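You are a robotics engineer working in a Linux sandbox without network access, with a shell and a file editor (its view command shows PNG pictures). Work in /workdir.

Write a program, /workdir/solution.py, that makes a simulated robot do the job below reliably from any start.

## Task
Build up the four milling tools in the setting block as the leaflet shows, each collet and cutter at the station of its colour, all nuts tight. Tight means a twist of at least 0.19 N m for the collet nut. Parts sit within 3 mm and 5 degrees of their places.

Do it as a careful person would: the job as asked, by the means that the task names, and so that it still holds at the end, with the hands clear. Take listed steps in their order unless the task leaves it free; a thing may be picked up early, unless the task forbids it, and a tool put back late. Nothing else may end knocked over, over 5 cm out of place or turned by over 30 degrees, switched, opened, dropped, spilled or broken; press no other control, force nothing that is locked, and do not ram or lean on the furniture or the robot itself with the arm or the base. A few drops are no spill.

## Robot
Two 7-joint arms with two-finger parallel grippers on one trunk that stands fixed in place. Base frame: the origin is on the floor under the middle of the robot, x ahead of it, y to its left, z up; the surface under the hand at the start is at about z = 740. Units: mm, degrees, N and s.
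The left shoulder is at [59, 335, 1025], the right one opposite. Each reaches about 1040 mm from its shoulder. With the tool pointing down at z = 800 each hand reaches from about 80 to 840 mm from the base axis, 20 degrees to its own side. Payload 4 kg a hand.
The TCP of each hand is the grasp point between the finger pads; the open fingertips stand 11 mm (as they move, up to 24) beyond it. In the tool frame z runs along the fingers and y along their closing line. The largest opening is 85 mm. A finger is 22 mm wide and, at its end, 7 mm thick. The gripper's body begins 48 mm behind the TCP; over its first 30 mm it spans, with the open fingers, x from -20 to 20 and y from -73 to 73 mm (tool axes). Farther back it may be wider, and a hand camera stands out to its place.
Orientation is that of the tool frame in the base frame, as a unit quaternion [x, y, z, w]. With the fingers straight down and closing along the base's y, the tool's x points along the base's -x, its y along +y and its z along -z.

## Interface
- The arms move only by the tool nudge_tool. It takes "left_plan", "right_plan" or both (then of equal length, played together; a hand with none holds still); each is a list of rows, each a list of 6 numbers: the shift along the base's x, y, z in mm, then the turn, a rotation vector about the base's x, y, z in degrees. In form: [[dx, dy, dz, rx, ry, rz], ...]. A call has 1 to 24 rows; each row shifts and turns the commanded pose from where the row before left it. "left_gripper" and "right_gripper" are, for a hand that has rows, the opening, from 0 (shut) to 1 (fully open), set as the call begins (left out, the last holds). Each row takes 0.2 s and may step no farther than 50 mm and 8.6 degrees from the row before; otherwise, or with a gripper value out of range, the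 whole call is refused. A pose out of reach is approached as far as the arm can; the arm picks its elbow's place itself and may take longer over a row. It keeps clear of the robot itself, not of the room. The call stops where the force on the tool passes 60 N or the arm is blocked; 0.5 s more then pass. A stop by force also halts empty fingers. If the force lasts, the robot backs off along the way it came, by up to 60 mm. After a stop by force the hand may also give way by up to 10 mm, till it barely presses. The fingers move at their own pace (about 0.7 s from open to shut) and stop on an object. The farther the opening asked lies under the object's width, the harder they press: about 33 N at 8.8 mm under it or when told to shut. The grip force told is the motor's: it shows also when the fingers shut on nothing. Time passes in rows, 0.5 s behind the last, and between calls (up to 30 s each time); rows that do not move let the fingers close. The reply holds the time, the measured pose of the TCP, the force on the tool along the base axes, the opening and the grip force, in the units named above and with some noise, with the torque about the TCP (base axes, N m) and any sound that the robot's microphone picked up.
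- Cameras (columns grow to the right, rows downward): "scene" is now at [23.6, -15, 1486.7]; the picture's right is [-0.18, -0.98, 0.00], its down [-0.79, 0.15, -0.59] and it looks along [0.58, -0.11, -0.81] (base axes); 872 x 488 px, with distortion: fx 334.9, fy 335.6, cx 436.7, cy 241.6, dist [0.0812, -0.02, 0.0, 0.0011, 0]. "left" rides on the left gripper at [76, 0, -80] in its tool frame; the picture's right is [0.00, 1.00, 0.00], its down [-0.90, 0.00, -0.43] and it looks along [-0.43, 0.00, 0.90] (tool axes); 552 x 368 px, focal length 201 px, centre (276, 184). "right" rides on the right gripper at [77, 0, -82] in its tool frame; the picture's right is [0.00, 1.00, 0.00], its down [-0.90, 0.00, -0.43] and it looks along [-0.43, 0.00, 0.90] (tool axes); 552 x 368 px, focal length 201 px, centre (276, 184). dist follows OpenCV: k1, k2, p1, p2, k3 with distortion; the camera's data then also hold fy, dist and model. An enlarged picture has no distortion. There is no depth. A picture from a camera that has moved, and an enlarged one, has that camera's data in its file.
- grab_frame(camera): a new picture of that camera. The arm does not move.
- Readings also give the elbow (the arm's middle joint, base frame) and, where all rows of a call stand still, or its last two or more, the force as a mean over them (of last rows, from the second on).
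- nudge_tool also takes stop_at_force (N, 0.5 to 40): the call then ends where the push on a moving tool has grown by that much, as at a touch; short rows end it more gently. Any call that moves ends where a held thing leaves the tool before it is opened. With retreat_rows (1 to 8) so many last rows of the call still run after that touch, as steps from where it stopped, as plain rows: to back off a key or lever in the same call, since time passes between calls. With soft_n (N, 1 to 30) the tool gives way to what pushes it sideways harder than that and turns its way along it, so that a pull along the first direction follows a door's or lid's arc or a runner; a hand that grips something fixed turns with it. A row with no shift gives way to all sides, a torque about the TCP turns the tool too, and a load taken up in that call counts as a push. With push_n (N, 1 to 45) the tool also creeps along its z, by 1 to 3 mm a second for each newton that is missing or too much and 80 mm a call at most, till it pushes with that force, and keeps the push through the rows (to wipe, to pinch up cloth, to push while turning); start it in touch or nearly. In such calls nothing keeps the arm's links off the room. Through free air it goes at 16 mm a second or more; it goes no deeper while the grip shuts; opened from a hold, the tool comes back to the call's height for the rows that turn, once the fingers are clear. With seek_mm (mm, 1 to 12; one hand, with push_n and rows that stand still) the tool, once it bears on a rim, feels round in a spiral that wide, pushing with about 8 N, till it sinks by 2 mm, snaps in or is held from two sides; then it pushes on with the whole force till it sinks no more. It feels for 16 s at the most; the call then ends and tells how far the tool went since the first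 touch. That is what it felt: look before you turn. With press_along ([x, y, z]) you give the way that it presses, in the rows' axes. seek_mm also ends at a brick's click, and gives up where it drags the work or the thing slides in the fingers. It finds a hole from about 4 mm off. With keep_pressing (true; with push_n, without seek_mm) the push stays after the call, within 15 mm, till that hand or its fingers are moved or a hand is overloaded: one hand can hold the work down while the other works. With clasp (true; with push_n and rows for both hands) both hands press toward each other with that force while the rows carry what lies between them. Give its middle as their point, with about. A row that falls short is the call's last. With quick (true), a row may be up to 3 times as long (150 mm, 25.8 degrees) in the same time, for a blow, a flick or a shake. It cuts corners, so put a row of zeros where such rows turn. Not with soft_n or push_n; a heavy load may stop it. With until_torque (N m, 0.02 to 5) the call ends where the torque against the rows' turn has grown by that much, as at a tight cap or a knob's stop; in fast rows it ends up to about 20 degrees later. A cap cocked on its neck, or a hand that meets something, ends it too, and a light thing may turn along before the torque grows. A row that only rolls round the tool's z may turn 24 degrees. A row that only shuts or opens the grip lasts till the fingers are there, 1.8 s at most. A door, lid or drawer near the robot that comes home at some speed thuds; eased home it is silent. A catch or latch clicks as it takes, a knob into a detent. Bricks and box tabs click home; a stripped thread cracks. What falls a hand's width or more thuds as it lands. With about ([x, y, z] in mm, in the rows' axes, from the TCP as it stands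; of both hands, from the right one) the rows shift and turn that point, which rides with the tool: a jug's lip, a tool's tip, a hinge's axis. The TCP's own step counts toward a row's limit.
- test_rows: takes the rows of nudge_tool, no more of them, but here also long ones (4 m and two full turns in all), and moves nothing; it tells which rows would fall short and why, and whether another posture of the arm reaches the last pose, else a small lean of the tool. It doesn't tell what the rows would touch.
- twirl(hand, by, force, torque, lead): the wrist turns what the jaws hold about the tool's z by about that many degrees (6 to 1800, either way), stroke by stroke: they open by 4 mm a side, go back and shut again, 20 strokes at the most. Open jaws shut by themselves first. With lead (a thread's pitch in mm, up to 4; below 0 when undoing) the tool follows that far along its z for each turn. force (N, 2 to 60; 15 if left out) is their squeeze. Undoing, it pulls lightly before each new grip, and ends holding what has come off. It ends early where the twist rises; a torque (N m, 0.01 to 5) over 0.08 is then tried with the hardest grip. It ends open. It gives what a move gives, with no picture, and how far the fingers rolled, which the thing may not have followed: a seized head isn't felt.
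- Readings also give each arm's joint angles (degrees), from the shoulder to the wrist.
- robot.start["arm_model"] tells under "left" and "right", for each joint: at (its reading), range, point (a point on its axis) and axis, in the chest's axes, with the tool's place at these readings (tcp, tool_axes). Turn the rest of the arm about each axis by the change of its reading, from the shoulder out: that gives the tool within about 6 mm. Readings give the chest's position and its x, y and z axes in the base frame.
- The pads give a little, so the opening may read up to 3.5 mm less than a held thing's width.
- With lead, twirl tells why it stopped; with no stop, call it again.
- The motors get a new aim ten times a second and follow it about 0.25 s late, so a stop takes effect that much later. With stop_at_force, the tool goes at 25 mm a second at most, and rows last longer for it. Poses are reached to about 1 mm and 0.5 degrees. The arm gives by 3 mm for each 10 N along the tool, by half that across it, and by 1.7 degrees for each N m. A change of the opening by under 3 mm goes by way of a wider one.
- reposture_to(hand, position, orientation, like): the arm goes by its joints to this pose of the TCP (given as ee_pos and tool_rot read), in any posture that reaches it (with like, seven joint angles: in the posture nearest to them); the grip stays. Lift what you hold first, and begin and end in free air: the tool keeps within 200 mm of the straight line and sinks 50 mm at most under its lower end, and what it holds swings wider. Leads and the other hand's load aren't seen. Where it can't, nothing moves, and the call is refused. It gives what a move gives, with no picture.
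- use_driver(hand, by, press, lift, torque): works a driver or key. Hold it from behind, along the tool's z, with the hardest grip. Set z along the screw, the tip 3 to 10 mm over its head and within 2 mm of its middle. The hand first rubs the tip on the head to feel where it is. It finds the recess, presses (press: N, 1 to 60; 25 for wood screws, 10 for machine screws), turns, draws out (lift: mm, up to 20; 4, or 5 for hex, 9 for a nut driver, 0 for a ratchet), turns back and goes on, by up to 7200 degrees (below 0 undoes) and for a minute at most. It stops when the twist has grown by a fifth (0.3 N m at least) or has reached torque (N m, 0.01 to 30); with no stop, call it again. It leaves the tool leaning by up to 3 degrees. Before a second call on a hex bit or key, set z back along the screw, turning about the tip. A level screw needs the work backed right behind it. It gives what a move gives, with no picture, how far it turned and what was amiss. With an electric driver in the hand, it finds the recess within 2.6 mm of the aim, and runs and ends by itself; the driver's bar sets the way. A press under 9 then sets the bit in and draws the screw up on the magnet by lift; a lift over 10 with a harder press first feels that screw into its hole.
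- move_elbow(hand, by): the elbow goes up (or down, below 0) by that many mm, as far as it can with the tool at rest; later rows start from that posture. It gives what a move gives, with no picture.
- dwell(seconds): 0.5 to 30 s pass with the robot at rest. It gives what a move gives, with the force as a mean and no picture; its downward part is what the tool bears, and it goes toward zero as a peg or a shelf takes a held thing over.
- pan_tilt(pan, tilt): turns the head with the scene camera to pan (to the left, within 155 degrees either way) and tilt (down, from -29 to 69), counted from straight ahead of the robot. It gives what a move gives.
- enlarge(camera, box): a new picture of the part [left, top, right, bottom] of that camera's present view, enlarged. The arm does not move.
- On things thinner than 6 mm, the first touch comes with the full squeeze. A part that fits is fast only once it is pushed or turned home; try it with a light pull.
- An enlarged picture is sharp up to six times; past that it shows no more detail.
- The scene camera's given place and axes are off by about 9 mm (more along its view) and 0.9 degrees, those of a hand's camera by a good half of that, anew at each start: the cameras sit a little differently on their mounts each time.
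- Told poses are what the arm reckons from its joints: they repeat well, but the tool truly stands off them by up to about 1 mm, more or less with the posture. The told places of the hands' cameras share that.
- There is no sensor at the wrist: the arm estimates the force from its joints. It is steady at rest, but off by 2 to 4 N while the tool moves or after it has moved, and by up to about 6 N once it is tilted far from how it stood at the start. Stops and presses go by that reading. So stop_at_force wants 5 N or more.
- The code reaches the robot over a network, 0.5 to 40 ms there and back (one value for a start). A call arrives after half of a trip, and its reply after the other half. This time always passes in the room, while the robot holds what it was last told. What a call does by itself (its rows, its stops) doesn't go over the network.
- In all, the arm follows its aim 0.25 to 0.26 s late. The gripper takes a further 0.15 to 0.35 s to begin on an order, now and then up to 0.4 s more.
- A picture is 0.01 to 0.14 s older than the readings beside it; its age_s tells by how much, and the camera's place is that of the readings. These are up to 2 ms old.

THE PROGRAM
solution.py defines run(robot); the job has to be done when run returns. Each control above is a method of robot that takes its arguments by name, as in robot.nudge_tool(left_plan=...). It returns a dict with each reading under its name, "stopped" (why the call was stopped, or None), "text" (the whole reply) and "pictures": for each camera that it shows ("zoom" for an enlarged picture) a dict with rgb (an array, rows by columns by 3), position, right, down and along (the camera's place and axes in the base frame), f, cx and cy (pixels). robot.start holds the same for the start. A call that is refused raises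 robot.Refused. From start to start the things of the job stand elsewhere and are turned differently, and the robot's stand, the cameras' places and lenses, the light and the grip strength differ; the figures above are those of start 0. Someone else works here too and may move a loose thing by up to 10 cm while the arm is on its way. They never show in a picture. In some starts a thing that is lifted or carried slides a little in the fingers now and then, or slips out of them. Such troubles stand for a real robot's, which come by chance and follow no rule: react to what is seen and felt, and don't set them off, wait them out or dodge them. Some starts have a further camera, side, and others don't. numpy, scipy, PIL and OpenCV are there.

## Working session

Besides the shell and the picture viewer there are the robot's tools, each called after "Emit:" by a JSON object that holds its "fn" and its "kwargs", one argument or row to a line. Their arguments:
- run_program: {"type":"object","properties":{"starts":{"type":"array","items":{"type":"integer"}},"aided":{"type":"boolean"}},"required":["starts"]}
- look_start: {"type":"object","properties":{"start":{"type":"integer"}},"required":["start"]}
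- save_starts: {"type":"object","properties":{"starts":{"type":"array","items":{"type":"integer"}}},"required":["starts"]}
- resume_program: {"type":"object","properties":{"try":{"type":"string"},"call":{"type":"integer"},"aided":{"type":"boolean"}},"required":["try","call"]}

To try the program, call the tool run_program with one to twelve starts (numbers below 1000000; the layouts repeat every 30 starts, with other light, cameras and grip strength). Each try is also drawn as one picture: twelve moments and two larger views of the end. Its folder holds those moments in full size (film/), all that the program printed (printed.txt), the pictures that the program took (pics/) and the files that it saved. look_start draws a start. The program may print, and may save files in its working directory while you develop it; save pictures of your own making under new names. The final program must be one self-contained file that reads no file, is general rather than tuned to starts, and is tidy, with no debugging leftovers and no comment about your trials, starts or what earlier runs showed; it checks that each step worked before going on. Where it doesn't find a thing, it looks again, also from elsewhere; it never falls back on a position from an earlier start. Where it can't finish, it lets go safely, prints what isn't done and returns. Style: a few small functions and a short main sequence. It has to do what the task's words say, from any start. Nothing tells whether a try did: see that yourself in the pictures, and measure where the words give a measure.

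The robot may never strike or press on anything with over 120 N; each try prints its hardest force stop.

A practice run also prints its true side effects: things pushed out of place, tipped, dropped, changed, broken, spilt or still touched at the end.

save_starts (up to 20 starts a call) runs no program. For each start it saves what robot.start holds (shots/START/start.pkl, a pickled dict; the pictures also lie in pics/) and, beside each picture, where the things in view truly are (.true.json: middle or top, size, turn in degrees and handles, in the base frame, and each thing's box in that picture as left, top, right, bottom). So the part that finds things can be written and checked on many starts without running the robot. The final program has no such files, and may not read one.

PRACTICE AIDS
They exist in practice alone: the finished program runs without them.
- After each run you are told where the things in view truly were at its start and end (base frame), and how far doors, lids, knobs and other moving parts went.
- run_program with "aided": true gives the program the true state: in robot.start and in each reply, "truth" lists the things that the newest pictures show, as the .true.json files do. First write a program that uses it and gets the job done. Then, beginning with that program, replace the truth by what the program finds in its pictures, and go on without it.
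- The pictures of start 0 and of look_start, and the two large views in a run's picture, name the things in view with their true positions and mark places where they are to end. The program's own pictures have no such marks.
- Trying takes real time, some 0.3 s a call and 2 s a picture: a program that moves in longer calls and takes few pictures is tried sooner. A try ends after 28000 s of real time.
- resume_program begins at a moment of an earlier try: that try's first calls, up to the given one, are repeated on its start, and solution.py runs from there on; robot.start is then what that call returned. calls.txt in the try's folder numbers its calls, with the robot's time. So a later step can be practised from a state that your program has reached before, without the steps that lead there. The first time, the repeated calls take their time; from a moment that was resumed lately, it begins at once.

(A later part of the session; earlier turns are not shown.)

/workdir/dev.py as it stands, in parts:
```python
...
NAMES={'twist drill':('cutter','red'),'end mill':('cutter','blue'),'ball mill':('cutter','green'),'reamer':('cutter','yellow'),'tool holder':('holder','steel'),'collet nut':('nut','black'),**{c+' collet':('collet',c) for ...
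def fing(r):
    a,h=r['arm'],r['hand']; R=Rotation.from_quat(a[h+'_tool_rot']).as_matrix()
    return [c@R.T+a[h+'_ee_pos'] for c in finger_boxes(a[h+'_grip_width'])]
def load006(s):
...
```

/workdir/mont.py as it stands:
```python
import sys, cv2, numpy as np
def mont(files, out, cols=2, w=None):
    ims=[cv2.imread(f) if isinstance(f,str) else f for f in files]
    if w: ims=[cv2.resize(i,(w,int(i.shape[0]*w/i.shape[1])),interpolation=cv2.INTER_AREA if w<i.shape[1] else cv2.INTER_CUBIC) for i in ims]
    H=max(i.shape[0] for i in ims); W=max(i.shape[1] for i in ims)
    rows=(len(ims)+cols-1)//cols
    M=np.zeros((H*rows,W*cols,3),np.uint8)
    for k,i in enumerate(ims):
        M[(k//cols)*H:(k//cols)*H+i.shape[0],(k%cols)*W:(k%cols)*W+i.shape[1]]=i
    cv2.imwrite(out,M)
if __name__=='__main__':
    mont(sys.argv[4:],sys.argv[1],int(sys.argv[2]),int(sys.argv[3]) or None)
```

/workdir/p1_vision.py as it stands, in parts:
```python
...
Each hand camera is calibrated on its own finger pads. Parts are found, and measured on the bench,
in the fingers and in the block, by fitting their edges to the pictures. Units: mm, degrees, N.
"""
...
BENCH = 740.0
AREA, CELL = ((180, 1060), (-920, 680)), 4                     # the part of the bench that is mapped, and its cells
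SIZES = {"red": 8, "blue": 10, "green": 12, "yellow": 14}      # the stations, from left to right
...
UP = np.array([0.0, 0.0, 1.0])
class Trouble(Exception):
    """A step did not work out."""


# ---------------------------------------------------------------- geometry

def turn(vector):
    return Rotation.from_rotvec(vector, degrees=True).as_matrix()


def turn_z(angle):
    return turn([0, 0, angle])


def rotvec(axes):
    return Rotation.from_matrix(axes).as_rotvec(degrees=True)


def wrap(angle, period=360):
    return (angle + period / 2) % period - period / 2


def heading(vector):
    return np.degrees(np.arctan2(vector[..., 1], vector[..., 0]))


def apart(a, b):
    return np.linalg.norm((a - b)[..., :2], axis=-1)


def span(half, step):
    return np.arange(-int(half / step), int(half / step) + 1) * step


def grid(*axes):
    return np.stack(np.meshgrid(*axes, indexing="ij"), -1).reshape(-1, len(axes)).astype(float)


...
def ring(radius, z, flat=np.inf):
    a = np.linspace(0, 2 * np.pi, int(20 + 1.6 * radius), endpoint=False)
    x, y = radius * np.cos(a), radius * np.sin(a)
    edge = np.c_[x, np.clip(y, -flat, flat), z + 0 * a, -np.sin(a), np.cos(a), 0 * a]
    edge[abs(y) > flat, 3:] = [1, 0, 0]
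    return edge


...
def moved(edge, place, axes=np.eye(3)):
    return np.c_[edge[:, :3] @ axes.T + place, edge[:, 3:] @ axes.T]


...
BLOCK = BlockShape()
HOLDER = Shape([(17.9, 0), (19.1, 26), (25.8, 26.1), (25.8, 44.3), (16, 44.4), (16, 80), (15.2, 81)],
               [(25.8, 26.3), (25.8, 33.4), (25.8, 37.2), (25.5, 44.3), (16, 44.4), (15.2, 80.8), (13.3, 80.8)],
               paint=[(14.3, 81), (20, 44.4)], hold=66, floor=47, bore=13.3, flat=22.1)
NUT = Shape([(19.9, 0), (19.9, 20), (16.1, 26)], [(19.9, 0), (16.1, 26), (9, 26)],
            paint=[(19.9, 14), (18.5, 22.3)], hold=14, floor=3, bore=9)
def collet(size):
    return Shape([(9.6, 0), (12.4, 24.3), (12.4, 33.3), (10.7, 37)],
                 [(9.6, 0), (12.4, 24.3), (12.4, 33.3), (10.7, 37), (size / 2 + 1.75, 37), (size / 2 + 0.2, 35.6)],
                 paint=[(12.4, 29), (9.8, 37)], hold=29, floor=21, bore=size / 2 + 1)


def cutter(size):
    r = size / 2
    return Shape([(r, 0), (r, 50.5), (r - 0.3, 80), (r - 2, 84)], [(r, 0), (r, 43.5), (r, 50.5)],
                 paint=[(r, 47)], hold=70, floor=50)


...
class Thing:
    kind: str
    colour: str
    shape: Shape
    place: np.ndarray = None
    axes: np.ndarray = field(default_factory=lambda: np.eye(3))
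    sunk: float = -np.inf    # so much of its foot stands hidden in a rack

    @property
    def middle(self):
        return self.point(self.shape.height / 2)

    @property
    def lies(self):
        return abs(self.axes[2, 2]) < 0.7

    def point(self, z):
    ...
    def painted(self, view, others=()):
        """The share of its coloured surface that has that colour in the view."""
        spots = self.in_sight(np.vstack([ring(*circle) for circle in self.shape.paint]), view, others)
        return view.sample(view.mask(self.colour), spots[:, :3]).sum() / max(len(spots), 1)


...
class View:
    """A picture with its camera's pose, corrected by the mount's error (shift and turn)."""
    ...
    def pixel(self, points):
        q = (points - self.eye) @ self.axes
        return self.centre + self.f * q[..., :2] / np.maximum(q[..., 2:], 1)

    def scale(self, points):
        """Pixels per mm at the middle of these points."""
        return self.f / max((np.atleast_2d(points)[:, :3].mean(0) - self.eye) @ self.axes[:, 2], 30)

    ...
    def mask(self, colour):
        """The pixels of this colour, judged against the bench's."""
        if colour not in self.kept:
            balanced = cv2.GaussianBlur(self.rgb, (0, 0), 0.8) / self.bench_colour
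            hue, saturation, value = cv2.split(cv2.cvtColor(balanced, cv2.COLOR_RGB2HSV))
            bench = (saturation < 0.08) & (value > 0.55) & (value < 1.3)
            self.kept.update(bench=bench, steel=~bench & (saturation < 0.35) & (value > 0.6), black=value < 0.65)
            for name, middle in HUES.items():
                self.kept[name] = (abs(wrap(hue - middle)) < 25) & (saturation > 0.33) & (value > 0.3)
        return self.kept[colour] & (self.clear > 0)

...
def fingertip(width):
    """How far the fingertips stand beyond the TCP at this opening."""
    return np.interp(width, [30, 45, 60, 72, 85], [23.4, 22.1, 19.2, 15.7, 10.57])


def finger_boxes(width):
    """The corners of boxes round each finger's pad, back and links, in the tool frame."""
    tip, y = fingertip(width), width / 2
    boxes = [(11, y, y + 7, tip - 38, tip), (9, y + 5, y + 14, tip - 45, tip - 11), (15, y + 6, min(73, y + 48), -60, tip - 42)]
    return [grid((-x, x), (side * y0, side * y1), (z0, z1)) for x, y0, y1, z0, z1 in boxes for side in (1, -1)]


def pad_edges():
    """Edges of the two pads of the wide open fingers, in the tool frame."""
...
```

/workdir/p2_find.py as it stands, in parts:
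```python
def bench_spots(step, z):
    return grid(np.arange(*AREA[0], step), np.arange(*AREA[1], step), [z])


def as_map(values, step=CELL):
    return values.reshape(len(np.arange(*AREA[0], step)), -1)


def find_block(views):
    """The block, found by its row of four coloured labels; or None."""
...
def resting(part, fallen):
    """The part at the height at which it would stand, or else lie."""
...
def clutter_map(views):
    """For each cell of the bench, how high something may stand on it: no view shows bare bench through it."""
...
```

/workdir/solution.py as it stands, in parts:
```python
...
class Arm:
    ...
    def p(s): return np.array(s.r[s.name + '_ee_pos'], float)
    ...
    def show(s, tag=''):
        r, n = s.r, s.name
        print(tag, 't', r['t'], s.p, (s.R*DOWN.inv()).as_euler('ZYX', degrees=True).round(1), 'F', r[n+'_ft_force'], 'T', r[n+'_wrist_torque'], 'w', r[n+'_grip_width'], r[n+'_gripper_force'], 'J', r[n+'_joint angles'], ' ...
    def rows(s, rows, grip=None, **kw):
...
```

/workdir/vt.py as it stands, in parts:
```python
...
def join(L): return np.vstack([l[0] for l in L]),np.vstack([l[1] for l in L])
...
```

View /workdir/v/a.png

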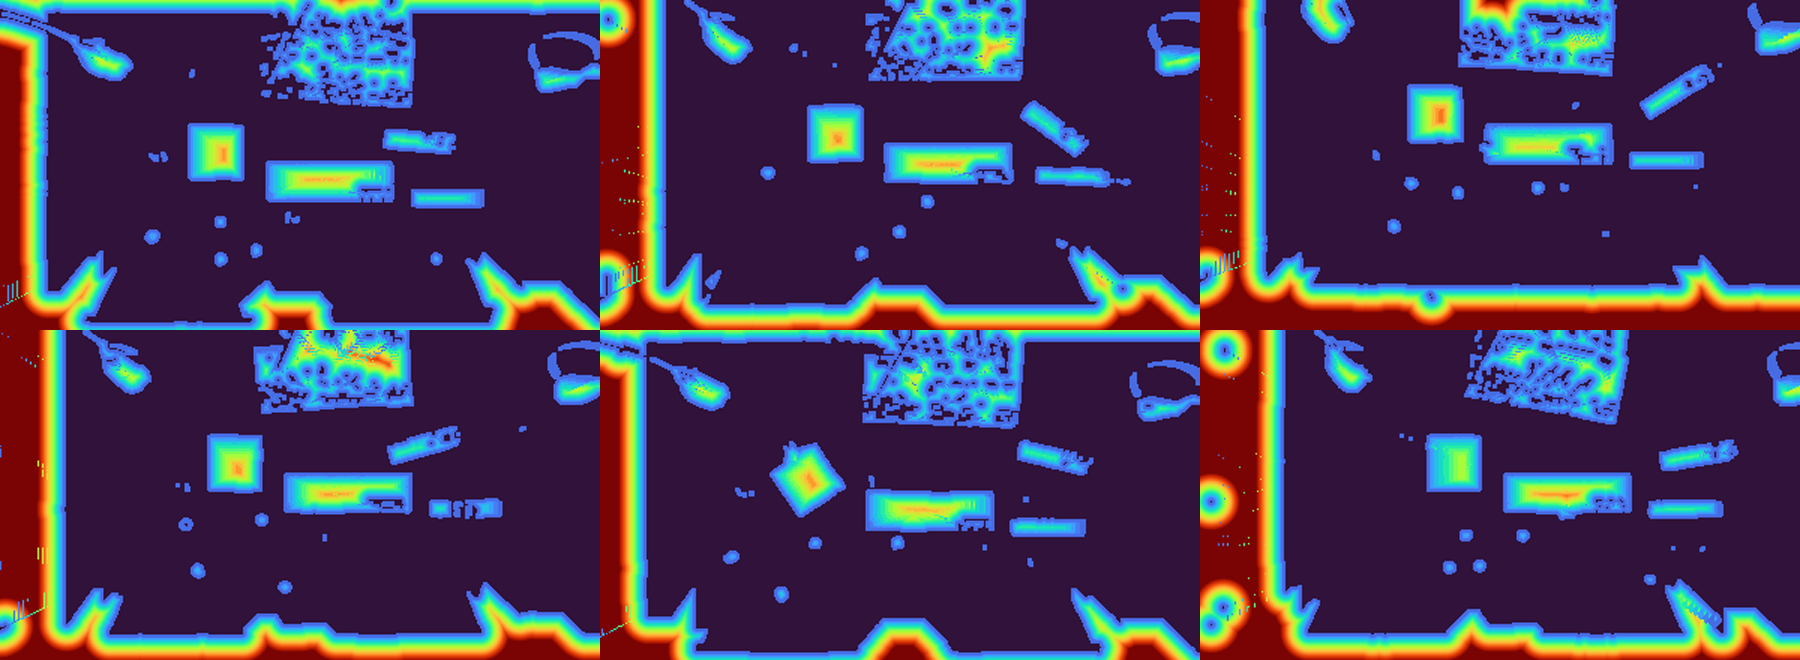

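```bash
cd /workdir
python3 - <<'E'
s=open('p1_vision.py').read()
def rep(a,b):
    global s
    assert s.count(a)==1,(s.count(a),a); s=s.replace(a,b)
rep('''            bench = (saturation < 0.08) & (value > 0.55) & (value < 1.3)
''','''            bench = ndimage.binary_opening((saturation < 0.08) & (value > 0.55) & (value < 1.3), np.ones((4, 4)))
''')
open('p1_vision.py','w').write(s)
E
cat > p3_arm.py <<'E'


# ---------------------------------------------------------------- the arms
# A pose is [x, y, z, yaw, tilt]. The closing line stays level; the fingers point down, swung by tilt
# toward the heading yaw, which is also the camera's side.

STILL = [[0.0] * 6]
HOME_JOINTS = [-14, 30, -40, 80, 20, 70, 0]


def tool_axes(yaw, tilt):
    angles = np.stack([yaw, np.negative(tilt)], -1)
    return Rotation.from_euler("ZY", angles, degrees=True).as_matrix() * [1, -1, -1]


def raised(pose, by):
    return pose + [0, 0, by, 0, 0]


def lean(axis, yaw):
    """The tilt at which a hand with this yaw would point straight down the axis."""
    yaw = np.radians(yaw)
    return np.degrees(np.arctan2(-axis[0] * np.cos(yaw) - axis[1] * np.sin(yaw), axis[2]))


class Arm:
    def __init__(self, robot, name):
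        self.robot, self.name, self.side = robot, name, 1 if name == "left" else -1
        self.shoulder = np.array([59.0, 335 * self.side, 1025])
        self.home = np.array([400.0, 520 * self.side, 1000, 0, 15])
        self.reading = robot.start
        self.mount, self.bench_colour = np.zeros(6), np.ones(3)
        self.load = None        # the part in the fingers, in the tool frame
        self.lens = View(robot.start["pictures"][name], self.mount, self.bench_colour)
        self.lens.eye, self.lens.axes = (self.lens.eye - self.place) @ self.axes, self.axes.T @ self.lens.axes

    def read(self, what):
        return np.array(self.reading[f"{self.name}_{what}"], float)

    @property
    def place(self):
        return self.read("ee_pos")

    @property
    def axes(self):
        return Rotation.from_quat(self.read("tool_rot")).as_matrix()

    @property
    def width(self):
        return float(self.read("grip_width"))

    @property
    def pose(self):
        roughly = heading(self.place - self.shoulder) - self.side * (self.read("joint angles")[6] + 20)
        yaw = roughly + wrap(heading(self.axes[:, 1]) + 90 - roughly)
        return np.r_[self.place, yaw, lean(-self.axes[:, 2], yaw)]

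    def strain(self, poses):
        """How awkward these poses are for the arm; about 10 at its limits."""
        way = tool_axes(poses[:, 3], poses[:, 4])[:, :, 2]
        wrist = poses[:, :3] - 310 * way - self.shoulder
        reach = np.linalg.norm(wrist, axis=1)
        inward = -(way * wrist)[:, :2].sum(1) / apart(wrist, 0)
        roll = poses[:, 3] - heading(wrist) + 20 * self.side
        return ((np.maximum(reach - 660, 0) / 30) ** 3 + (np.maximum(330 - reach, 0) / 30) ** 3
                + (np.maximum(inward, 0) / 0.2) ** 3 + (roll / 200) ** 2 + (roll / 125) ** 8)

    # -- moving

    def nudge(self, rows, opening=None, **options):
        if opening is not None:
            options[self.name + "_gripper"] = float(np.clip(opening / 85, 0, 1))
        for first in range(0, len(rows), 24):
            options[self.name + "_plan"] = np.array(rows[first:first + 24], float).tolist()
            self.reading = self.robot.nudge_tool(**options)
            if self.reading["stopped"]:
                break
        if self.load and self.width < self.load.shape.width - 4:
            lost, self.load = self.load, None
            raise Trouble(f"the {lost.kind} slipped out of the fingers")
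        return self.reading["stopped"]

    def rows_to(self, poses, step=42.0, swing=7.0):
        rows, place, axes, start = [], self.place, self.axes, self.pose
        for end in poses:
            count = int(max(np.linalg.norm((end - start)[:3]) / step, np.linalg.norm((end - start)[3:]) / swing)) + 1
            for pose in np.linspace(start, end, count + 1)[1:]:
                rows.append(np.r_[pose[:3] - place, rotvec(tool_axes(*pose[3:]) @ axes.T)])
                place, axes = pose[:3], tool_axes(*pose[3:])
            rows, start = rows + STILL, end
        return rows

    def reaches(self, poses):
        rows = np.array(self.rows_to(poses, 400, 60))
        verdict = self.robot.test_rows(**{self.name + "_plan": rows[rows.any(1)].tolist()})
        return f"{self.name} hand would fall short" not in verdict

    def move(self, *poses, opening=None):
        stopped = self.nudge(self.rows_to(poses), opening)
        if stopped or np.linalg.norm(self.place - poses[-1][:3]) > 12:
            raise Trouble(f"the {self.name} arm did not get to its place ({stopped})")

    def settle(self, target, point=np.zeros(3)):
        """Corrects the small misses of the arm, until this point of the tool frame is over the target."""
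        for _ in range(5):
            miss = target - self.place - self.axes @ point
            if apart(miss, 0) < 0.35 and abs(miss[2]) < 1.5:
                break
            self.nudge([np.r_[miss, 0, 0, 0]])

    def lower(self, by, step=4.0, force=9):
        """Goes down gently; tells whether something was touched on the way."""
        count = int(max(by, 0) / step) + 1
        return bool(self.nudge([[0, 0, -by / count, 0, 0, 0]] * count, stop_at_force=force))

    def grip(self, opening):
        self.nudge(STILL, opening)

    def let_go(self):
        self.load = None
        self.grip(self.width + 12)

    def unwind(self, pose):
        """Goes to the pose by the joints, in the arm's usual posture."""
        orientation = Rotation.from_matrix(tool_axes(*pose[3:])).as_quat().tolist()
        self.reading = self.robot.reposture_to(hand=self.name, position=pose[:3].tolist(), orientation=orientation,
                                               like=HOME_JOINTS)

    # -- the part in the fingers

    def take_on(self, part):
        self.load = replace(part, place=(part.place - self.place) @ self.axes, axes=self.axes.T @ part.axes, sunk=-np.inf)

    @property
    def held(self):
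        return replace(self.load, place=self.place + self.axes @ self.load.place, axes=self.axes @ self.load.axes)

    def pose_for(self, goal, yaw):
        """The pose, near this yaw, that brings the held part to the goal."""
        axis = self.load.axes[:, 2]
        tilt = wrap(np.degrees(np.arctan2(axis[0], -axis[2])) + lean(goal.axes[:, 2], yaw))
        if goal.keyed:
            yaw += wrap(heading(goal.axes[:, 0]) - heading(tool_axes(yaw, tilt) @ self.load.axes[:, 0]), 180)
        return np.r_[goal.place - tool_axes(yaw, tilt) @ self.load.place, yaw, tilt]

    # -- looking

    def picture(self, box, masked=True):
        picture = self.robot.enlarge(camera=self.name, box=[int(side) for side in box])["pictures"]["zoom"]
        fingers = [corners @ self.axes.T + self.place for corners in finger_boxes(self.width)]
        return View(picture, self.mount, self.bench_colour, fingers if masked else ())

    def close_up(self, points, margin, masked=True):
        """An enlarged view of these points and so many mm around them."""
        local = (points - self.place) @ self.axes
        at, size = self.lens.pixel(local), np.array(self.lens.rgb.shape[1::-1])
        zoom = ((np.ptp(at, axis=0) + 2 * margin * self.lens.scale(local)) / size).max()
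        half = size * np.clip(zoom, 1 / 6, 1) / 2
        middle = np.clip((at.min(0) + at.max(0)) / 2, half, size - half)
        return self.picture([*(middle - half), *(middle + half)], masked)

    def look_at(self, things, margin=10):
        edge = np.vstack([moved(ring(r, z), thing.place, thing.axes) for thing in things for r, z in thing.shape.profile])
        return self.close_up(edge[:, :3], margin)

    def scan(self):
        """A wide view, and enlarged views of its part that the fingers leave free."""
        size = np.tile(self.lens.rgb.shape[1::-1], 2)
        wide = self.picture(size * [0, 0, 1, 1])
        wide.bench_colour = self.bench_colour = np.median(wide.rgb[wide.clear > 0][::7], axis=0)
        return wide, [self.picture(size * [u, v, u + 0.42, v + 0.42]) for u in (0.12, 0.46) for v in (0.02, 0.24)]

    def calibrate(self):
        """Finds how the camera sits on its mount, from the pads of the open fingers."""
        self.grip(85)
        for tilt in (15, 30, 0):
            self.move(np.r_[self.home[:4], tilt])
            pads = moved(pad_edges(), self.place, self.axes)[:, :3]
            views = [self.close_up(pad, 9, masked=False) for pad in np.split(pads, 2)]
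            mount, quality = mount_error(views, self.place, self.axes)
            if quality > 0.15:
                self.mount = mount
                self.lens.eye, self.lens.axes = self.lens.eye + self.lens.axes @ mount[:3], self.lens.axes @ turn(mount[3:])
                return
        raise Trouble(f"the {self.name} camera does not show its fingers")
E
cat > p4_job.py <<'E'


# ---------------------------------------------------------------- keeping clear of things

def hand_points(width):
    """Points on the underside of the hand and its camera, in the tool frame."""
    body = [grid((-20, 20), span(73, 24), [-48]), grid((-45, 0, 45), span(60, 30), (-90, -150)),
            grid((55, 78, 100), span(22, 22), (-68, -115))]
    return np.vstack(finger_boxes(width) + body + [grid([0], (-width / 2 - 7, width / 2 + 7), [fingertip(width)])])


class Relief:
    """How high things stand on the bench."""

    def __init__(self, clutter, block, parts):
        spots = bench_spots(CELL, 0)
        heights, local = clutter.ravel().copy(), abs(block.local(spots))
        heights[(local[:, 0] < 64) & (local[:, 1] < 174)] = BENCH + 9
        heights[(local[:, 0] < 36) & (local[:, 1] < 154)] = block.place[2] + 10
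        for part in parts:
            for z in np.linspace(0, part.shape.height, 7):
                radius, point = part.shape.radius(z), part.point(z)
                near = apart(spots, point) < radius + 1
                heights[near] = np.maximum(heights[near], point[2] + (radius if part.lies else 0))
        self.near, self.wide = (ndimage.maximum_filter(as_map(heights), size) for size in (3, 9))

    @staticmethod
    def at(heights, points):
        cells = np.clip(np.rint((points[..., :2] - np.array(AREA)[:, 0]) / CELL), 0, np.subtract(heights.shape, 1))
        return heights[tuple(np.moveaxis(cells.astype(int), -1, 0))]

    def overlaps(self, poses, points):
        """How deep these tool points reach into things at each pose: as they are, and with room to spare."""
        points = poses[:, None, :3] + points @ tool_axes(poses[:, 3], poses[:, 4]).transpose(0, 2, 1)
        return [(self.at(heights, points) - points[..., 2]).max(1) for heights in (self.near, self.wide)]

    def crowding(self, poses, points):
        near, wide = self.overlaps(poses, points)
        return np.clip(near, 0, 60) / 2 + np.clip(wide, 0, 30) / 15

    def free_spots(self):
        """Places with room all round to set a part down, which both hands reach."""
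        room = CELL * ndimage.distance_transform_edt(self.near < BENCH + 1).ravel()
        spots = bench_spots(CELL, BENCH)
        return [spots[(np.minimum(room, 75) - apart(spots, wanted) / 8).argmax()] for wanted in ([450, -50, 0], [450, -350, 0])]


def grip_yaws(thing):
    return wrap(heading(thing.axes[:, 2]), 180) + span(180, 180) if thing.lies else span(200, 10)


def grip_poses(thing, yaw, tilt, depth):
    way = tool_axes(yaw, tilt)[:, :, 2]
    return np.c_[thing.point(thing.shape.hold) + (depth - fingertip(thing.shape.width))[:, None] * way, yaw, tilt]


def grip_depth(room, tilt):
    """How far the fingertips may go past the held spot, with this much room under it."""
    tilt = np.radians(np.minimum(abs(tilt), 60))
    return np.minimum((room - 11 * np.sin(tilt)) / np.cos(tilt), 14)


def clearance(part, tilt):
    """How far over its grip pose the hand is clear of the part."""
    top = max(part.place[2], part.point(part.shape.height)[2]) + part.lies * part.shape.width / 2
    return top - part.point(part.shape.hold)[2] + 28 + abs(tilt) / 8


def ways(arm, part, goal, relief):
    """The cheapest ways for this arm to bring the part to the goal: cost, pick pose and put pose."""
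    yaw, tilt, put_yaw = grid(grip_yaws(part), span(56, 8), grip_yaws(goal)).T
    slant = wrap(tilt - lean(part.axes[:, 2], yaw))
    put_tilt = wrap(slant + lean(goal.axes[:, 2], put_yaw))
    flats = tool_axes(put_yaw, put_tilt) @ tool_axes(yaw, tilt).transpose(0, 2, 1) @ part.axes[:, 0]
    miss = wrap(heading(goal.axes[:, 0]) - heading(flats), 180) * goal.keyed
    shape = part.shape
    depth = np.minimum.reduce([grip_depth(shape.hold - shape.floor + 100 * (abs(slant) > 60), slant),
                               grip_depth(part.point(shape.hold)[2] - BENCH - 2.5, tilt),
                               grip_depth(goal.point(shape.hold)[2] - BENCH - 2.5, put_tilt)])
    picks, puts = grip_poses(part, yaw, tilt, depth), grip_poses(goal, put_yaw + miss, put_tilt, depth)
    cost = (tilt / 40) ** 2 + (put_tilt / 25) ** 2 + abs(put_yaw - yaw) / 400 + np.maximum(4 - depth, 0) / 2
    cost += arm.strain(raised(picks, 70)) + arm.strain(raised(puts, 70))
    usable = np.flatnonzero((abs(miss) <= 5) & (abs(put_tilt) < 58) & (cost < 40))
    if not len(usable):
        return []
    hand = hand_points(shape.width + OPENING)
    cost = cost[usable] + relief.crowding(picks[usable], hand) + relief.crowding(puts[usable], hand)
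    return [(cost[i], picks[usable[i]], puts[usable[i]]) for i in np.argsort(cost)[:60:4]]


# ---------------------------------------------------------------- the job

OPENING = 14                                                          # the fingers open this much wider than a part
SEAT = {"holder": -26.0, "collet": 31.0, "cutter": 23.0, "nut": 51.0}     # a seated part's foot, over the block's top
MOUTH = {"holder": 0.0, "collet": 55.0, "cutter": 68.0, "nut": 86.0}      # where its foot is when it begins to enter
THREAD, TIGHT = 1.5, 0.35
VIEWPOINTS = {"left": [(380, 230), (550, 230), (700, 200)],
              "right": [(380, -520), (550, -520), (700, -500), (680, -170), (530, -150), (380, -150)]}


class Job:
    def __init__(self, robot):
        self.robot = robot
        self.arms = [Arm(robot, name) for name in ("left", "right")]
        self.block = self.clutter = None
        self.loose = ([Thing("holder", "steel", HOLDER) for _ in SIZES] + [Thing("nut", "black", NUT) for _ in SIZES]
                      + [Thing("collet", colour, collet(size)) for colour, size in SIZES.items()]
                      + [Thing("cutter", colour, cutter(size)) for colour, size in SIZES.items()])
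        self.stacks = {colour: [] for colour in SIZES}

    def known(self, but=None):
        parts = self.loose + sum(self.stacks.values(), [])
        return [part for part in parts if part.place is not None and part is not but]

    def relief(self, but=None):
        return Relief(self.clutter, self.block, self.known(but))

    # -- getting about

    def route(self, arm, start, end, part=None):
        """Poses from start to end: up, across on the robot's side of the far things, and down."""
        corners = np.array([start, start, end, end])
        if apart(start, end) > 120:
            corners[1:3, 0] = np.minimum(corners[1:3, 0], self.block.place[0] + 30)
        points = hand_points(arm.width)
        if arm.load:
            load = arm.load
            points = np.vstack([points] + [moved(ring(r, z), load.place, load.axes)[::4, :3] for r, z in load.shape.profile])
        path = np.vstack([np.linspace(a, b, 40) for a, b in zip(corners, corners[1:])]) * [1, 1, 0, 1, 1]
        corners[:, 2] = max(self.relief(part).overlaps(path, points)[1].max() + 15, min(start[2], end[2]))
        corners[:2, 2], corners[2:, 2] = max(corners[0, 2], start[2]), max(corners[0, 2], end[2])
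        poses = [start]
        for pose in (*corners, end):
            if np.abs(pose - poses[-1]).max() > 1:
                poses.append(pose)
        return poses[1:] or [end]

    def go(self, arm, pose, opening=None, part=None):
        for other in self.arms:
            if other is not arm and apart(other.place, other.home) > 20:
                other.move(*self.route(other, other.pose, other.home))
        arm.move(*self.route(arm, arm.pose, pose, part), opening=opening)

    # -- finding

    def survey(self, shift=0):
        """Wide and enlarged views of the whole bench."""
        wides, tiles = [], []
        for arm in self.arms:
            if self.block:
                self.go(arm, arm.home)
            for x, y in VIEWPOINTS[arm.name]:
                arm.move(np.array([x - abs(shift) / 2, y + shift, 1000, 0, 15]), opening=85)
                wide, close = arm.scan()
                wides, tiles = wides + [wide], tiles + close
            arm.move(arm.home)
        return wides, tiles

    def identify(self, parts, views, fallen):
        """Gives these like parts the best places in the views that no other part has."""
        for score, guess in search(views, resting(parts[0], fallen), self.block) if parts else ():
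            wanted = [part for part in parts if part.place is None]
            if wanted and score > 0.45 and all(apart(guess.middle, other.middle) > 20 for other in self.known()):
                wanted[0].place, wanted[0].axes, wanted[0].sunk = guess.place, guess.axes, guess.sunk

    def identify_missing(self, views):
        for fallen in (False, True):
            for kind, colour in dict.fromkeys((part.kind, part.colour) for part in self.loose):
                self.identify([part for part in self.loose if (part.kind, part.colour) == (kind, colour) and part.place is None],
                              views, fallen)

    def prepare(self):
        for arm in self.arms:
            arm.unwind(arm.home)
            arm.calibrate()
        for shift in (0, 70, -70):
            wides, tiles = self.survey(shift)
            self.block = find_block(tiles)
            if self.block:
                break
        else:
            raise Trouble("the setting block was not found")
        self.identify_missing(tiles)
        self.clutter = clutter_map(wides)
        for part in self.known():
            if part.kind != "cutter":
                self.clutter[as_map(apart(bench_spots(CELL, 0), part.middle) < part.shape.width / 2 + 7)] = BENCH

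    def find_again(self, part, near):
        """Looks for a lost part: around where it was, then over the whole bench."""
        part.place = None
        if near is not None:
            arm = min(self.arms, key=lambda arm: apart(arm.shoulder, near) + 60 * arm.side)
            tiles = []
            for offset in (-130, 0):
                self.go(arm, np.array([np.clip(near[0] - 50 + offset, 330 - offset / -2, 700 + offset), near[1], 980, 0, 15]), 85)
                tiles += arm.scan()[1]
            self.identify_missing(tiles)
        for shift in (70, -70):
            if part.place is None:
                self.identify_missing(self.survey(shift)[1])
        if part.place is None:
            raise Trouble(f"the {part.kind} was not found")

    # -- taking and putting

    def seat(self, part, colour):
        place = self.block.place + self.block.axes @ BLOCK.stations[colour] + SEAT[part.kind] * UP
        return replace(part, place=place, axes=self.block.axes @ turn_z(90), sunk=-np.inf, keyed=part.kind == "holder")

    def plan(self, part, seat):
        """An arm, its pick and put poses, and the goal: the seat, or a place on the way to it."""
        relief = self.relief(part)
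        goals = [(6 * (part.lies and part.kind != "cutter"), seat)]
        for spot in relief.free_spots():
            if part.kind != "cutter":
                goals.append((6 - 3 * part.lies, replace(part, place=spot, axes=np.eye(3))))
            if part.axes[2, 2] < 0.7:
                lying = resting(part, True)[12]
                goals.append((16, replace(lying, place=lying.place * UP + spot * [1, 1, 0] + [lying.shape.height / 2, 0, 0])))
        options = [(extra + cost, arm, pick, put, goal) for extra, goal in goals for arm in self.arms
                   for cost, pick, put in ways(arm, part, goal, relief)]
        for _, arm, pick, put, goal in sorted(options, key=lambda option: option[0])[:40]:
            if arm.reaches([raised(pick, 60), pick, raised(pick, 60), raised(put, 60), put]):
                return arm, pick, put, goal
        raise Trouble(f"the {part.kind} is out of reach")

    def sight(self, arm, part):
        """Measures the part from over it. Tells how far its held spot and its heading were off, or None."""
        view, frame = arm.look_at([part], 14), turn_z(arm.pose[3])
        errors = [3, 3, 2, 0, 5, 5] if part.lies else [3, 3, 2, 0, 0, 5]
        others = [self.block] + [other for other in self.known(part) if apart(other.place, part.place) < 90]
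        [seen], quality = measure([part], [view], (9, 9, 4.5 * (part.kind == "collet")), errors, others,
                                  24 * (part.kind == "holder"), frame)
        if quality < 0.25 or (part.kind != "cutter" and seen.painted(view, others) < 0.3):
            return None
        turned = wrap(heading(seen.axes[:, 2]) - heading(part.axes[:, 2])) * part.lies
        off = np.r_[seen.point(part.shape.hold) - part.point(part.shape.hold), turned, 0]
        part.place, part.axes = seen.place, seen.axes
        return off

    def approach(self, arm, part, pick):
        """Brings the open fingers down around the part."""
        above = clearance(part, pick[4])
        self.go(arm, raised(pick, above), part.shape.width + OPENING)
        for _ in range(3):
            off = self.sight(arm, part)
            if off is None:
                raise Lost(f"the {part.kind} is not where it was")
            pick = pick + off
            arm.move(raised(pick, above))
            if np.abs(off).max() < 5:
                break
        arm.settle(raised(pick, above)[:3])
        if arm.lower(arm.place[2] - pick[2]) and arm.place[2] > pick[2] + 3:
            arm.move(raised(pick, above))
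            raise Blocked(f"the fingers met something beside the {part.kind}")
        arm.settle(pick[:3])
        return pick

    def take(self, arm, part, pick):
        pick = self.approach(arm, part, pick)
        arm.grip(0)
        if not -3.8 < arm.width - part.shape.width < 1.5:
            arm.grip(part.shape.width + OPENING)
            arm.move(raised(pick, clearance(part, pick[4])))
            raise Lost(f"the fingers missed the {part.kind}")
        arm.take_on(part)

    def check_load(self, arm, view):
        """Measures how the part sits in the fingers."""
        [held], quality = measure([arm.held], [view], (6, 0, 9), [3, 0.3, 3, 0.3, 1.5, 4], (),
                                  24 * (arm.load.kind == "holder"), turn_z(arm.pose[3]))
        if quality < 0.2:
            raise Trouble(f"the {held.kind} has shifted in the fingers")
        arm.take_on(held)

    def set_down(self, arm, part, goal, yaw):
        self.go(arm, raised(arm.pose_for(goal, yaw), 12), part=part)
        arm.lower(24, step=2)
        part.place, part.axes = arm.held.place * [1, 1, 0] + goal.place * UP, goal.axes if goal.lies else upright(arm.held.axes)
        self.release(arm, part)

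    def release(self, arm, part):
        arm.let_go()
        arm.move(raised(arm.pose, clearance(part, arm.pose[4])))

    def station(self, arm, colour, view, others=()):
        """The place of the station's axis at the block's top, as this view shows it."""
        stack = self.stacks[colour] or [self.block]
        seen, quality = measure(stack, [view], (4.5, 4.5, 0), [2, 2, 0.3, 0, 0, 0], others)
        if quality < 0.2:
            raise Trouble(f"the {colour} station does not look as it should")
        return seen[0].place - stack[0].place

    def insert(self, arm, part, colour, yaw):
        """Brings the held part over the station, measures both, and lowers it into its seat."""
        seat = self.seat(part, colour)
        mouth = MOUTH[part.kind] - SEAT[part.kind]
        over = mouth + 12 + 22 * (part.kind == "nut")
        self.go(arm, raised(arm.pose_for(seat, yaw), over), part=part)
        for attempt in range(3):
            self.check_load(arm, arm.look_at([arm.held], 12))
            view = arm.look_at(self.stacks[colour][-2:] or [seat], 8 if self.stacks[colour] else 45)
            aim = replace(seat, place=seat.place + self.station(arm, colour, view, [arm.held]))
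            pose = arm.pose_for(aim, yaw)
            arm.move(raised(pose, over))
            arm.settle(aim.place + over * UP, arm.load.place)
            arm.move(raised(pose, mouth + 4))
            arm.settle(aim.place + (mouth + 3) * UP, arm.load.place)
            if self.sink(arm, aim, mouth) < min(mouth - 10, 12):
                part.place, part.axes, part.sunk = aim.place, aim.axes, -np.inf
                return self.release(arm, part)
            arm.move(raised(arm.pose, over - (arm.held.place - aim.place)[2]))
        raise Trouble(f"the {part.kind} does not go into the {colour} station")

    def sink(self, arm, seat, mouth):
        """Lowers the held part, feeling for the way in where it catches. Tells how far over its seat it ends."""
        def gap():
            return (arm.held.place - seat.place)[2]

        arm.lower(gap() + 1, step=3)
        if gap() > mouth - 6 and seat.kind != "nut":
            arm.nudge(STILL * 2, push_n=10, seek_mm=4, press_along=[0, 0, -1])
            arm.lower(gap() + 1, step=3)
        if seat.keyed and 2.5 < gap() < 14:
            for swing in (1, -1, -1, 1):
                if gap() > 2.5:
                    arm.nudge([[0, 0, 0, 0, 0, swing]] * 6, push_n=8, press_along=[0, 0, -1],
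                              about=(arm.held.place - arm.place).tolist())
        return gap()

    def seated(self, arm, part, colour):
        """Looks whether the released part sits in its seat."""
        view, stack = arm.look_at([part], 14), self.stacks[colour]
        [seen], quality = measure([part], [view], (1.5, 1.5, 12), [0.5, 0.5, 4, 1, 1, 2], [self.block, *stack])
        if quality < 0.25:
            raise Lost(f"the {part.kind} is not in its station")
        good = seen.place[2] - part.place[2] < 2.5
        part.place = seen.place
        return good

    def transfer(self, part, colour):
        """One move of the part toward its seat. Tells whether it is seated now."""
        seat = self.seat(part, colour)
        arm, pick, put, goal = self.plan(part, seat)
        self.take(arm, part, pick)
        try:
            if goal is not seat:
                arm.move(raised(arm.pose, 25))
                self.check_load(arm, arm.look_at([arm.held], 12))
                return self.set_down(arm, part, goal, put[3])
            self.insert(arm, part, colour, put[3])
        except Trouble as trouble:
            if not arm.load:
                part.place = arm.place * [1, 1, 0] + BENCH * UP
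                raise Lost(str(trouble))
            self.set_down(arm, part, replace(part), pick[3])
            raise
        return self.seated(arm, part, colour)

    def fit_part(self, kind, colour):
        """Gets a part of this kind into the station."""
        parts = [part for part in self.loose if part.kind == kind and part.colour in (colour, "steel", "black")]
        part = max(parts, key=lambda part: -np.inf if part.place is None else part.place[1])
        lost = part.place is None
        for _ in range(8):
            if lost:
                self.find_again(part, part.place)
            try:
                lost = False
                if self.transfer(part, colour):
                    self.loose.remove(part)
                    part.place = self.seat(part, colour).place
                    return self.stacks[colour].append(part)
            except Trouble as trouble:
                print(f"{colour} station: {trouble}; trying again")
                lost = isinstance(trouble, Lost)
        raise Trouble(f"the {kind} could not be fitted")

    def tighten(self, colour):
        """Screws the station's nut down until its twist has risen."""
        nut, relief = self.stacks[colour][-1], self.relief(self.stacks[colour][-1])
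        poses = grip_poses(nut, span(90, 30), np.zeros(7), np.full(7, NUT.hold - NUT.floor))
        arm, pose = min(((arm, pose) for arm in self.arms for pose in poses),
                        key=lambda choice: choice[0].strain(raised(choice[1], 50)[None])[0] + apart(choice[0].place, nut.place) / 1000)
        self.approach(arm, nut, pose)
        turned = 0
        for _ in range(4):
            arm.reading = self.robot.twirl(hand=arm.name, by=1800, lead=THREAD, torque=TIGHT)
            turned += abs(arm.reading["fingers rolled"])
            if arm.reading["stopped"]:
                break
        arm.move(raised(arm.pose, 70))
        if "twist" not in (arm.reading["stopped"] or "twist") or turned < 700:
            raise Trouble("the nut did not screw down")


def run(robot):
    job, undone = Job(robot), {}
    try:
        job.prepare()
    except Trouble as trouble:
        return print(f"Nothing is built: {trouble}.")
    for kind in ("holder", "collet", "cutter", "nut"):
        for colour in SIZES:
            try:
                if colour not in undone:
                    job.fit_part(kind, colour)
                    if kind == "nut":
                        job.tighten(colour)
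            except Trouble as trouble:
                undone[colour] = trouble
    for arm in job.arms:
        job.go(arm, arm.home)
    for colour, trouble in undone.items():
        print(f"The {colour} tool is not finished: {trouble}.")
E
python3 - <<'E'
s=open('p1_vision.py').read()
def rep(a,b):
    global s
    assert s.count(a)==1,(s.count(a),a); s=s.replace(a,b)
rep('''    """A step did not work out."""
''','''    """A step did not work out."""


class Lost(Trouble):
    """A part is not where it was thought to be."""


class Blocked(Trouble):
    """The fingers met something on their way to a part."""
''')
rep('''stands hidden in a rack
''','''stands hidden in a rack
    keyed: bool = False     # as a goal: its turn about its axis matters
''')
rep('''def heading(vector):''','''def upright(axes):
    return turn_z(heading(axes[:, 0]))


def heading(vector):''')
open('p1_vision.py','w').write(s)
E
cat > dbg.py <<'E'


# ======== DEV ONLY
import pickle as _pk, time as _tm, sys as _sys, traceback as _tb
np.set_printoptions(precision=1, suppress=True, linewidth=200)
_L = open('log.txt', 'w'); _REC = []; _TRUTH = {}; _NOW = [0]; _N = [0]; _T0 = _tm.time()
def _log(*a): print(f'[{_N[0]} {_NOW[0]:.0f}]', *a, file=_L, flush=True)
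_NAMES = {'twist drill':('cutter','red'),'end mill':('cutter','blue'),'ball mill':('cutter','green'),'reamer':('cutter','yellow'),'tool holder':('holder','steel'),'collet nut':('nut','black'),**{c+' collet':('collet',c) for c in SIZES}}
class _Proxy:
    def __init__(s, r): s._r = r; s.start = r.start; s.Refused = r.Refused
    def __getattr__(s, name):
        f = getattr(s._r, name)
        def call(**kw):
            _N[0] += 1
            try: o = f(**kw)
            except Exception as e: _log('  !!', name, repr(e)[:300]); raise
            _NOW[0] = o.get('t', _NOW[0])
            if o.get('truth'): _TRUTH['t'] = o['truth']
            h = kw.get('hand') or ('left' if 'left_plan' in kw else 'right')
            if name in ('nudge_tool', 'twirl', 'reposture_to'):
                rows = np.array(kw.get(h+'_plan', [[0]*6]))
                ex = {k: (np.round(v, 2).tolist()) for k, v in kw.items() if k not in (h+'_plan', 'hand', 'like', 'orientation')}
                txt = [l[:160] for l in o['text'].split('\n') if l and not l.startswith(('left_', 'right_', 't:', 'chest', 'head')) and 'joints allow' not in l and 'force on the tool changed' not in l]
                _log('  .', name[:5], h[0], len(rows), rows.sum(0)[:3], ex or '', '->', np.array(o[h+'_ee_pos']), 'F', np.array(o[h+'_ft_force']), 'w', o[h+'_grip_width'], 'STOP' if o['stopped'] else '', txt or '')
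            if name == 'test_rows' and any('fall short' in k for k in o): _log('  . test', h[0], o['text'][:200].replace('\n', ' '))
            return o
        return call
_vi = View.__init__
def _vinit(s, picture, mount, bench_colour, fingers=()):
    _vi(s, picture, mount, bench_colour, fingers); s.args = (dict(picture), np.array(mount), np.array(bench_colour), fingers)
View.__init__ = _vinit
def _cmp(th):
    T = [t for t in _TRUTH.get('t', []) if _NAMES.get(t['name']) == (th.kind, th.colour)]
    if not T: return ''
    t = min(T, key=lambda t: np.linalg.norm(np.array(t['centre']) - th.middle))
    return f"err {th.middle - t['centre']} tilt {np.degrees(np.arccos(np.clip(th.axes[2,2],-1,1))):.1f}/{t.get('tilt')}" + (f" yaw {wrap(heading(th.axes[:,0]) - t['yaw'], 180):.1f}" if th.kind == 'holder' else '')
def _plain(t): return dict(kind=t.kind, colour=t.colour, place=t.place, axes=t.axes, sunk=t.sunk)
_measure = measure
def measure(things, views, reach, errors, others=(), twist=0, frame=np.eye(3)):
    out, q = _measure(things, views, reach, errors, others, twist, frame)
    who = _sys._getframe(1).f_code.co_name
    if who not in ('sightings', 'find_block'):
        _log(' M', len(_REC), who, things[-1].kind, f'q {q:.2f} p {out[-1].painted(views[0], others) if things[0].kind != "block" else 0:.2f} moved', out[0].place - things[0].place, 'at', out[-1].place, _cmp(out[-1]))
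        _REC.append(dict(who=who, things=[_plain(t) for t in things], out=[_plain(t) for t in out], q=q, views=[v.args for v in views], reach=reach, errors=errors, others=[_plain(t) for t in others], twist=twist, frame=frame, truth=_TRUTH.get('t')))
    return out, q
_search = search
def search(views, rests, block):
    o = _search(views, rests, block); n = 4 if rests[0].kind in ('holder', 'nut') else 1
    _log(' S', rests[0].kind, rests[0].colour, len(rests), ' '.join(f'{s:.2f}@{p.middle[0]:.0f},{p.middle[1]:.0f}' for s, p in o[:n+1])); return o
def _wrap(cls, name, show):
    f = getattr(cls, name)
    def g(s, *a, **k):
        try: o = f(s, *a, **k)
        except Trouble as e: _log('X', name, e); raise
        show(s, a, o); return o
    setattr(cls, name, g)
_SURV = []
_wrap(Job, 'survey', lambda s, a, o: _SURV.append([[v.args for v in L] for L in o]))
_wrap(Job, 'prepare', lambda s, a, o: _log('BLOCK', s.block.place, heading(s.block.axes[:, 0])))
_wrap(Job, 'plan', lambda s, a, o: _log('PLAN', a[0].kind, a[0].colour, o[0].name, o[1], o[2], 'seat' if o[3] is a[1] else 'STAGE'))
_wrap(Job, 'sink', lambda s, a, o: _log(' gap', round(o, 1)))
_wrap(Job, 'transfer', lambda s, a, o: _log('DONE' if o else 'notyet', a[0].kind, a[1]))
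_wrap(Job, 'tighten', lambda s, a, o: _log('TIGHT', a[0]))
_me = mount_error
def mount_error(*a):
    o = _me(*a); _log('MOUNT', np.round(o[0], 2).tolist(), round(o[1], 2)); return o
_run = run
def run(robot):
    try: _run(_Proxy(robot))
    except BaseException: _log(_tb.format_exc()); print(_tb.format_exc()[-600:])
    _log('END real', round(_tm.time() - _T0)); _pk.dump(dict(rec=_REC, surv=_SURV), open('rec.pkl', 'wb'))
E
cat > build.sh <<'E'
cat p1_vision.py p2_find.py p3_arm.py p4_job.py > solution.py
for x in "$@"; do cat $x.py >> solution.py; done
python3 -c "import ast,sys; ast.parse(open('solution.py').read())" && wc -l solution.py
E
bash build.sh dbg; python3 -m pyflakes solution.py 2>/dev/null | head
```

```text
1186 solution.py
```

```bash
cd /workdir && cat > t.py <<'E'
exec(open('dev.py').read())
class R: pass
for s in map(int,sys.argv[1:]):
    r=R(); r.start=pickle.load(open(f'shots/{s}/start.pkl','rb')); r.test_rows=lambda **k:{}
    J=Job(r); wide,tiles,T=load006(s); J.block=find_block(tiles); J.clutter=clutter_map(wide)
    for t in T:
        k=NAMES.get(t['name'])
        P=[p for p in J.loose if (p.kind,p.colour)==k and p.place is None]
        if P:
            p=P[0]; p.axes=turn_z(t['yaw']) if not t['tilt'] else turn_z(-85)@turn([0,84,0]); p.place=np.array(t['centre'])-p.axes[:,2]*p.shape.height/2
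    for part in J.known():
        if part.kind != "cutter": J.clutter[as_map(apart(bench_spots(CELL, 0), part.middle) < part.shape.width / 2 + 7)] = BENCH
    print(s,J.arms[0].pose,J.arms[1].pose,J.relief().free_spots())
    for kind in ("holder", "collet", "cutter", "nut"):
        for colour in SIZES:
            parts = [part for part in J.loose if part.kind == kind and part.colour in (colour, "steel", "black")]
            part = max(parts, key=lambda part: -np.inf if part.place is None else part.place[1]); t=time.time()
            seat=J.seat(part,colour); arm,pick,put,goal=J.plan(part,seat)
            c=ways(arm,part,goal,J.relief(part))[0][0]
            print(kind,colour,arm.name,pick.round(),put.round(),'seat' if goal is seat else 'STAGE',round(c,1),round(time.time()-t,1))
            J.loose.remove(part); part.place,part.axes=seat.place,seat.axes; J.stacks[colour].append(part)
    print(J.route(arm,np.array([850,100,850,10,20.]),np.array([630,-200,850,0,0.])))
E
python3 t.py 2 > v/l1.txt & python3 t.py 18 > v/l2.txt; wait; cat v/l1.txt v/l2.txt
```

```text
2 [ 427.9   166.4  1100.4  -179.89   -0.  ] [ 488.8  -238.6  1011.2   179.89   -0.11] [array([484., -28., 740.]), array([ 472., -304.,  740.])]
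holder red left [898. 147. 813. -20.  40.] [ 626. -132.  826.  -59.   40.] seat 3.7 1.3
holder blue left [859.  56. 813. -30.  40.] [ 625. -208.  826.  -52.   40.] seat 3.6 1.3
holder green right [ 749. -120.  814.    0.   16.] [ 628. -292.  828.   77.   16.] seat 0.9 1.5
holder yellow right [ 769. -285.  814.  -10.   16.] [ 627. -367.  828.   46.   16.] seat 0.8 1.5
collet red right [ 418. -543.  784.   30.    0.] [ 629. -137.  854.   30.    0.] seat 0.6 2.1
collet blue right [ 422. -383.  784.   30.    0.] [ 629. -213.  854.   30.    0.] seat 0.2 2.1
collet green right [ 576. -711.  766.   95.    0.] [ 438. -352.  767.    0.   -0.] STAGE 2.7 0.6
collet yellow right [ 512. -508.  784.  -10.    0.] [ 629. -365.  854.  -10.    0.] seat 0.2 2.2
cutter red right [ 726. -510.  823.   60.    8.] [ 628. -138.  881.   60.    8.] seat 5.7 1.2
cutter blue right [ 667. -591.  823.   50.    8.] [ 628. -214.  881.   50.    8.] seat 1.1 1.1
cutter green right [ 754. -470.  823.   40.   16.] [ 627. -291.  881.   40.   16.] seat 2.9 1.1
cutter yellow right [ 698. -549.  823.   40.    0.] [ 629. -365.  881.   40.    0.] seat 3.4 1.2
nut red left [594. 232. 768. -40.  16.] [ 626. -135.  858.  -40.   16.] seat 1.7 2.0
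nut blue right [384. -20. 766.  50.   0.] [ 629. -213.  856.   50.    0.] seat 0.8 2.5
nut green right [ 440. -120.  766.   40.    0.] [ 629. -289.  856.   40.    0.] seat 0.8 2.5
nut yellow right [ 520. -195.  767.   50.    8.] [ 628. -366.  857.   40.    8.] seat 1.2 2.5
[array([850.  , 100.  , 918.69,  10.  ,  20.  ]), array([659.06, 100.  , 918.69,  10.  ,  20.  ]), array([ 630.  , -200.  ,  918.69,    0.  ,    0.  ]), array([ 630., -200.,  850.,    0.,    0.])]
18 [ 527.4   130.   1013.7  -180.11    0.  ] [ 338.8 -715.4 1011.2 -180.    -0. ] [array([ 412., -168.,  740.]), array([ 440., -344.,  740.])]
holder red left [752. 130. 814. -20.  24.] [ 628. -183.  827.  -51.   24.] seat 1.4 1.4
holder blue right [411.  97. 815.  80.   0.] [ 630. -262.  828.   20.    0.] seat 0.2 1.8
holder green right [ 741. -253.  815.   30.    8.] [ 629. -337.  828.  -44.    8.] seat 0.5 1.5
holder yellow right [ 544. -297.  815.   50.    0.] [ 630. -414.  828.  -23.    0.] seat 0.2 1.7
collet red right [ 399. -516.  784.   50.    0.] [ 630. -186.  854.   50.    0.] seat 0.5 2.0
collet blue right [ 506. -411.  784.   20.    0.] [ 630. -262.  854.   20.    0.] seat 0.2 2.1
collet green right [ 480. -639.  784.   50.    0.] [ 630. -338.  854.   50.    0.] seat 0.5 2.0
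collet yellow right [ 484. -568.  784.   40.    0.] [ 630. -414.  854.   40.    0.] seat 0.5 2.1
cutter red right [ 716. -612.  823.   90.  -24.] [ 629. -182.  881.  110.  -24.] seat 8.4 1.1
cutter blue right [ 730. -709.  822.  -70.   32.] [ 625. -262.  880.    0.   32.] seat 5.9 0.9
cutter green right [ 707. -563.  823.  100.  -16.] [ 630. -335.  881.   90.  -16.] seat 2.2 1.2
cutter yellow right [ 722. -658.  820.  -70.   48.] [ 623. -414.  878.    0.   48.] seat 7.1 1.0
nut red right [424.  13. 766.  50.   0.] [ 630. -186.  856.   50.    0.] seat 0.8 2.4
nut blue right [510. -32. 766.  40.   0.] [ 630. -262.  856.   40.    0.] seat 0.8 2.4
nut green right [429. -68. 766.  40.   0.] [ 630. -338.  856.   40.    0.] seat 0.8 2.3
nut yellow right [ 510. -183.  766.   40.    0.] [ 630. -414.  856.   40.    0.] seat 0.8 2.5
[array([850.  , 100.  , 912.51,  10.  ,  20.  ]), array([660.14, 100.  , 912.51,  10.  ,  20.  ]), array([ 630.  , -200.  ,  912.51,    0.  ,    0.  ]), array([ 630., -200.,  850.,    0.,    0.])]
```

```bash
cd /workdir && python3 - <<'E'
s=open('p4_job.py').read()
def rep(a,b):
    global s
    assert s.count(a)==1,(s.count(a),a); s=s.replace(a,b)
rep('''            if part.kind != "cutter":
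                self.clutter[as_map(apart(bench_spots(CELL, 0), part.middle) < part.shape.width / 2 + 7)] = BENCH
''','''            away = as_map(apart(bench_spots(CELL, 0), part.middle))
            if part.kind != "cutter":
                self.clutter[away < part.shape.width / 2 + 7] = BENCH
            if part.colour in SIZES:
                self.clutter[away < 45] = np.minimum(self.clutter[away < 45], BENCH + 25)
''')
open('p4_job.py','w').write(s)
E
bash build.sh dbg
cat > lg.sh <<'E'
# lg.sh start [pattern]  -> newest log of that start without the raw calls
D=$(ls -d runs/*_start$1 | tail -1); grep -v '\]   \. ' $D/log.txt | cut -c1-${2:-200}
E
```

```text
1189 solution.py
```

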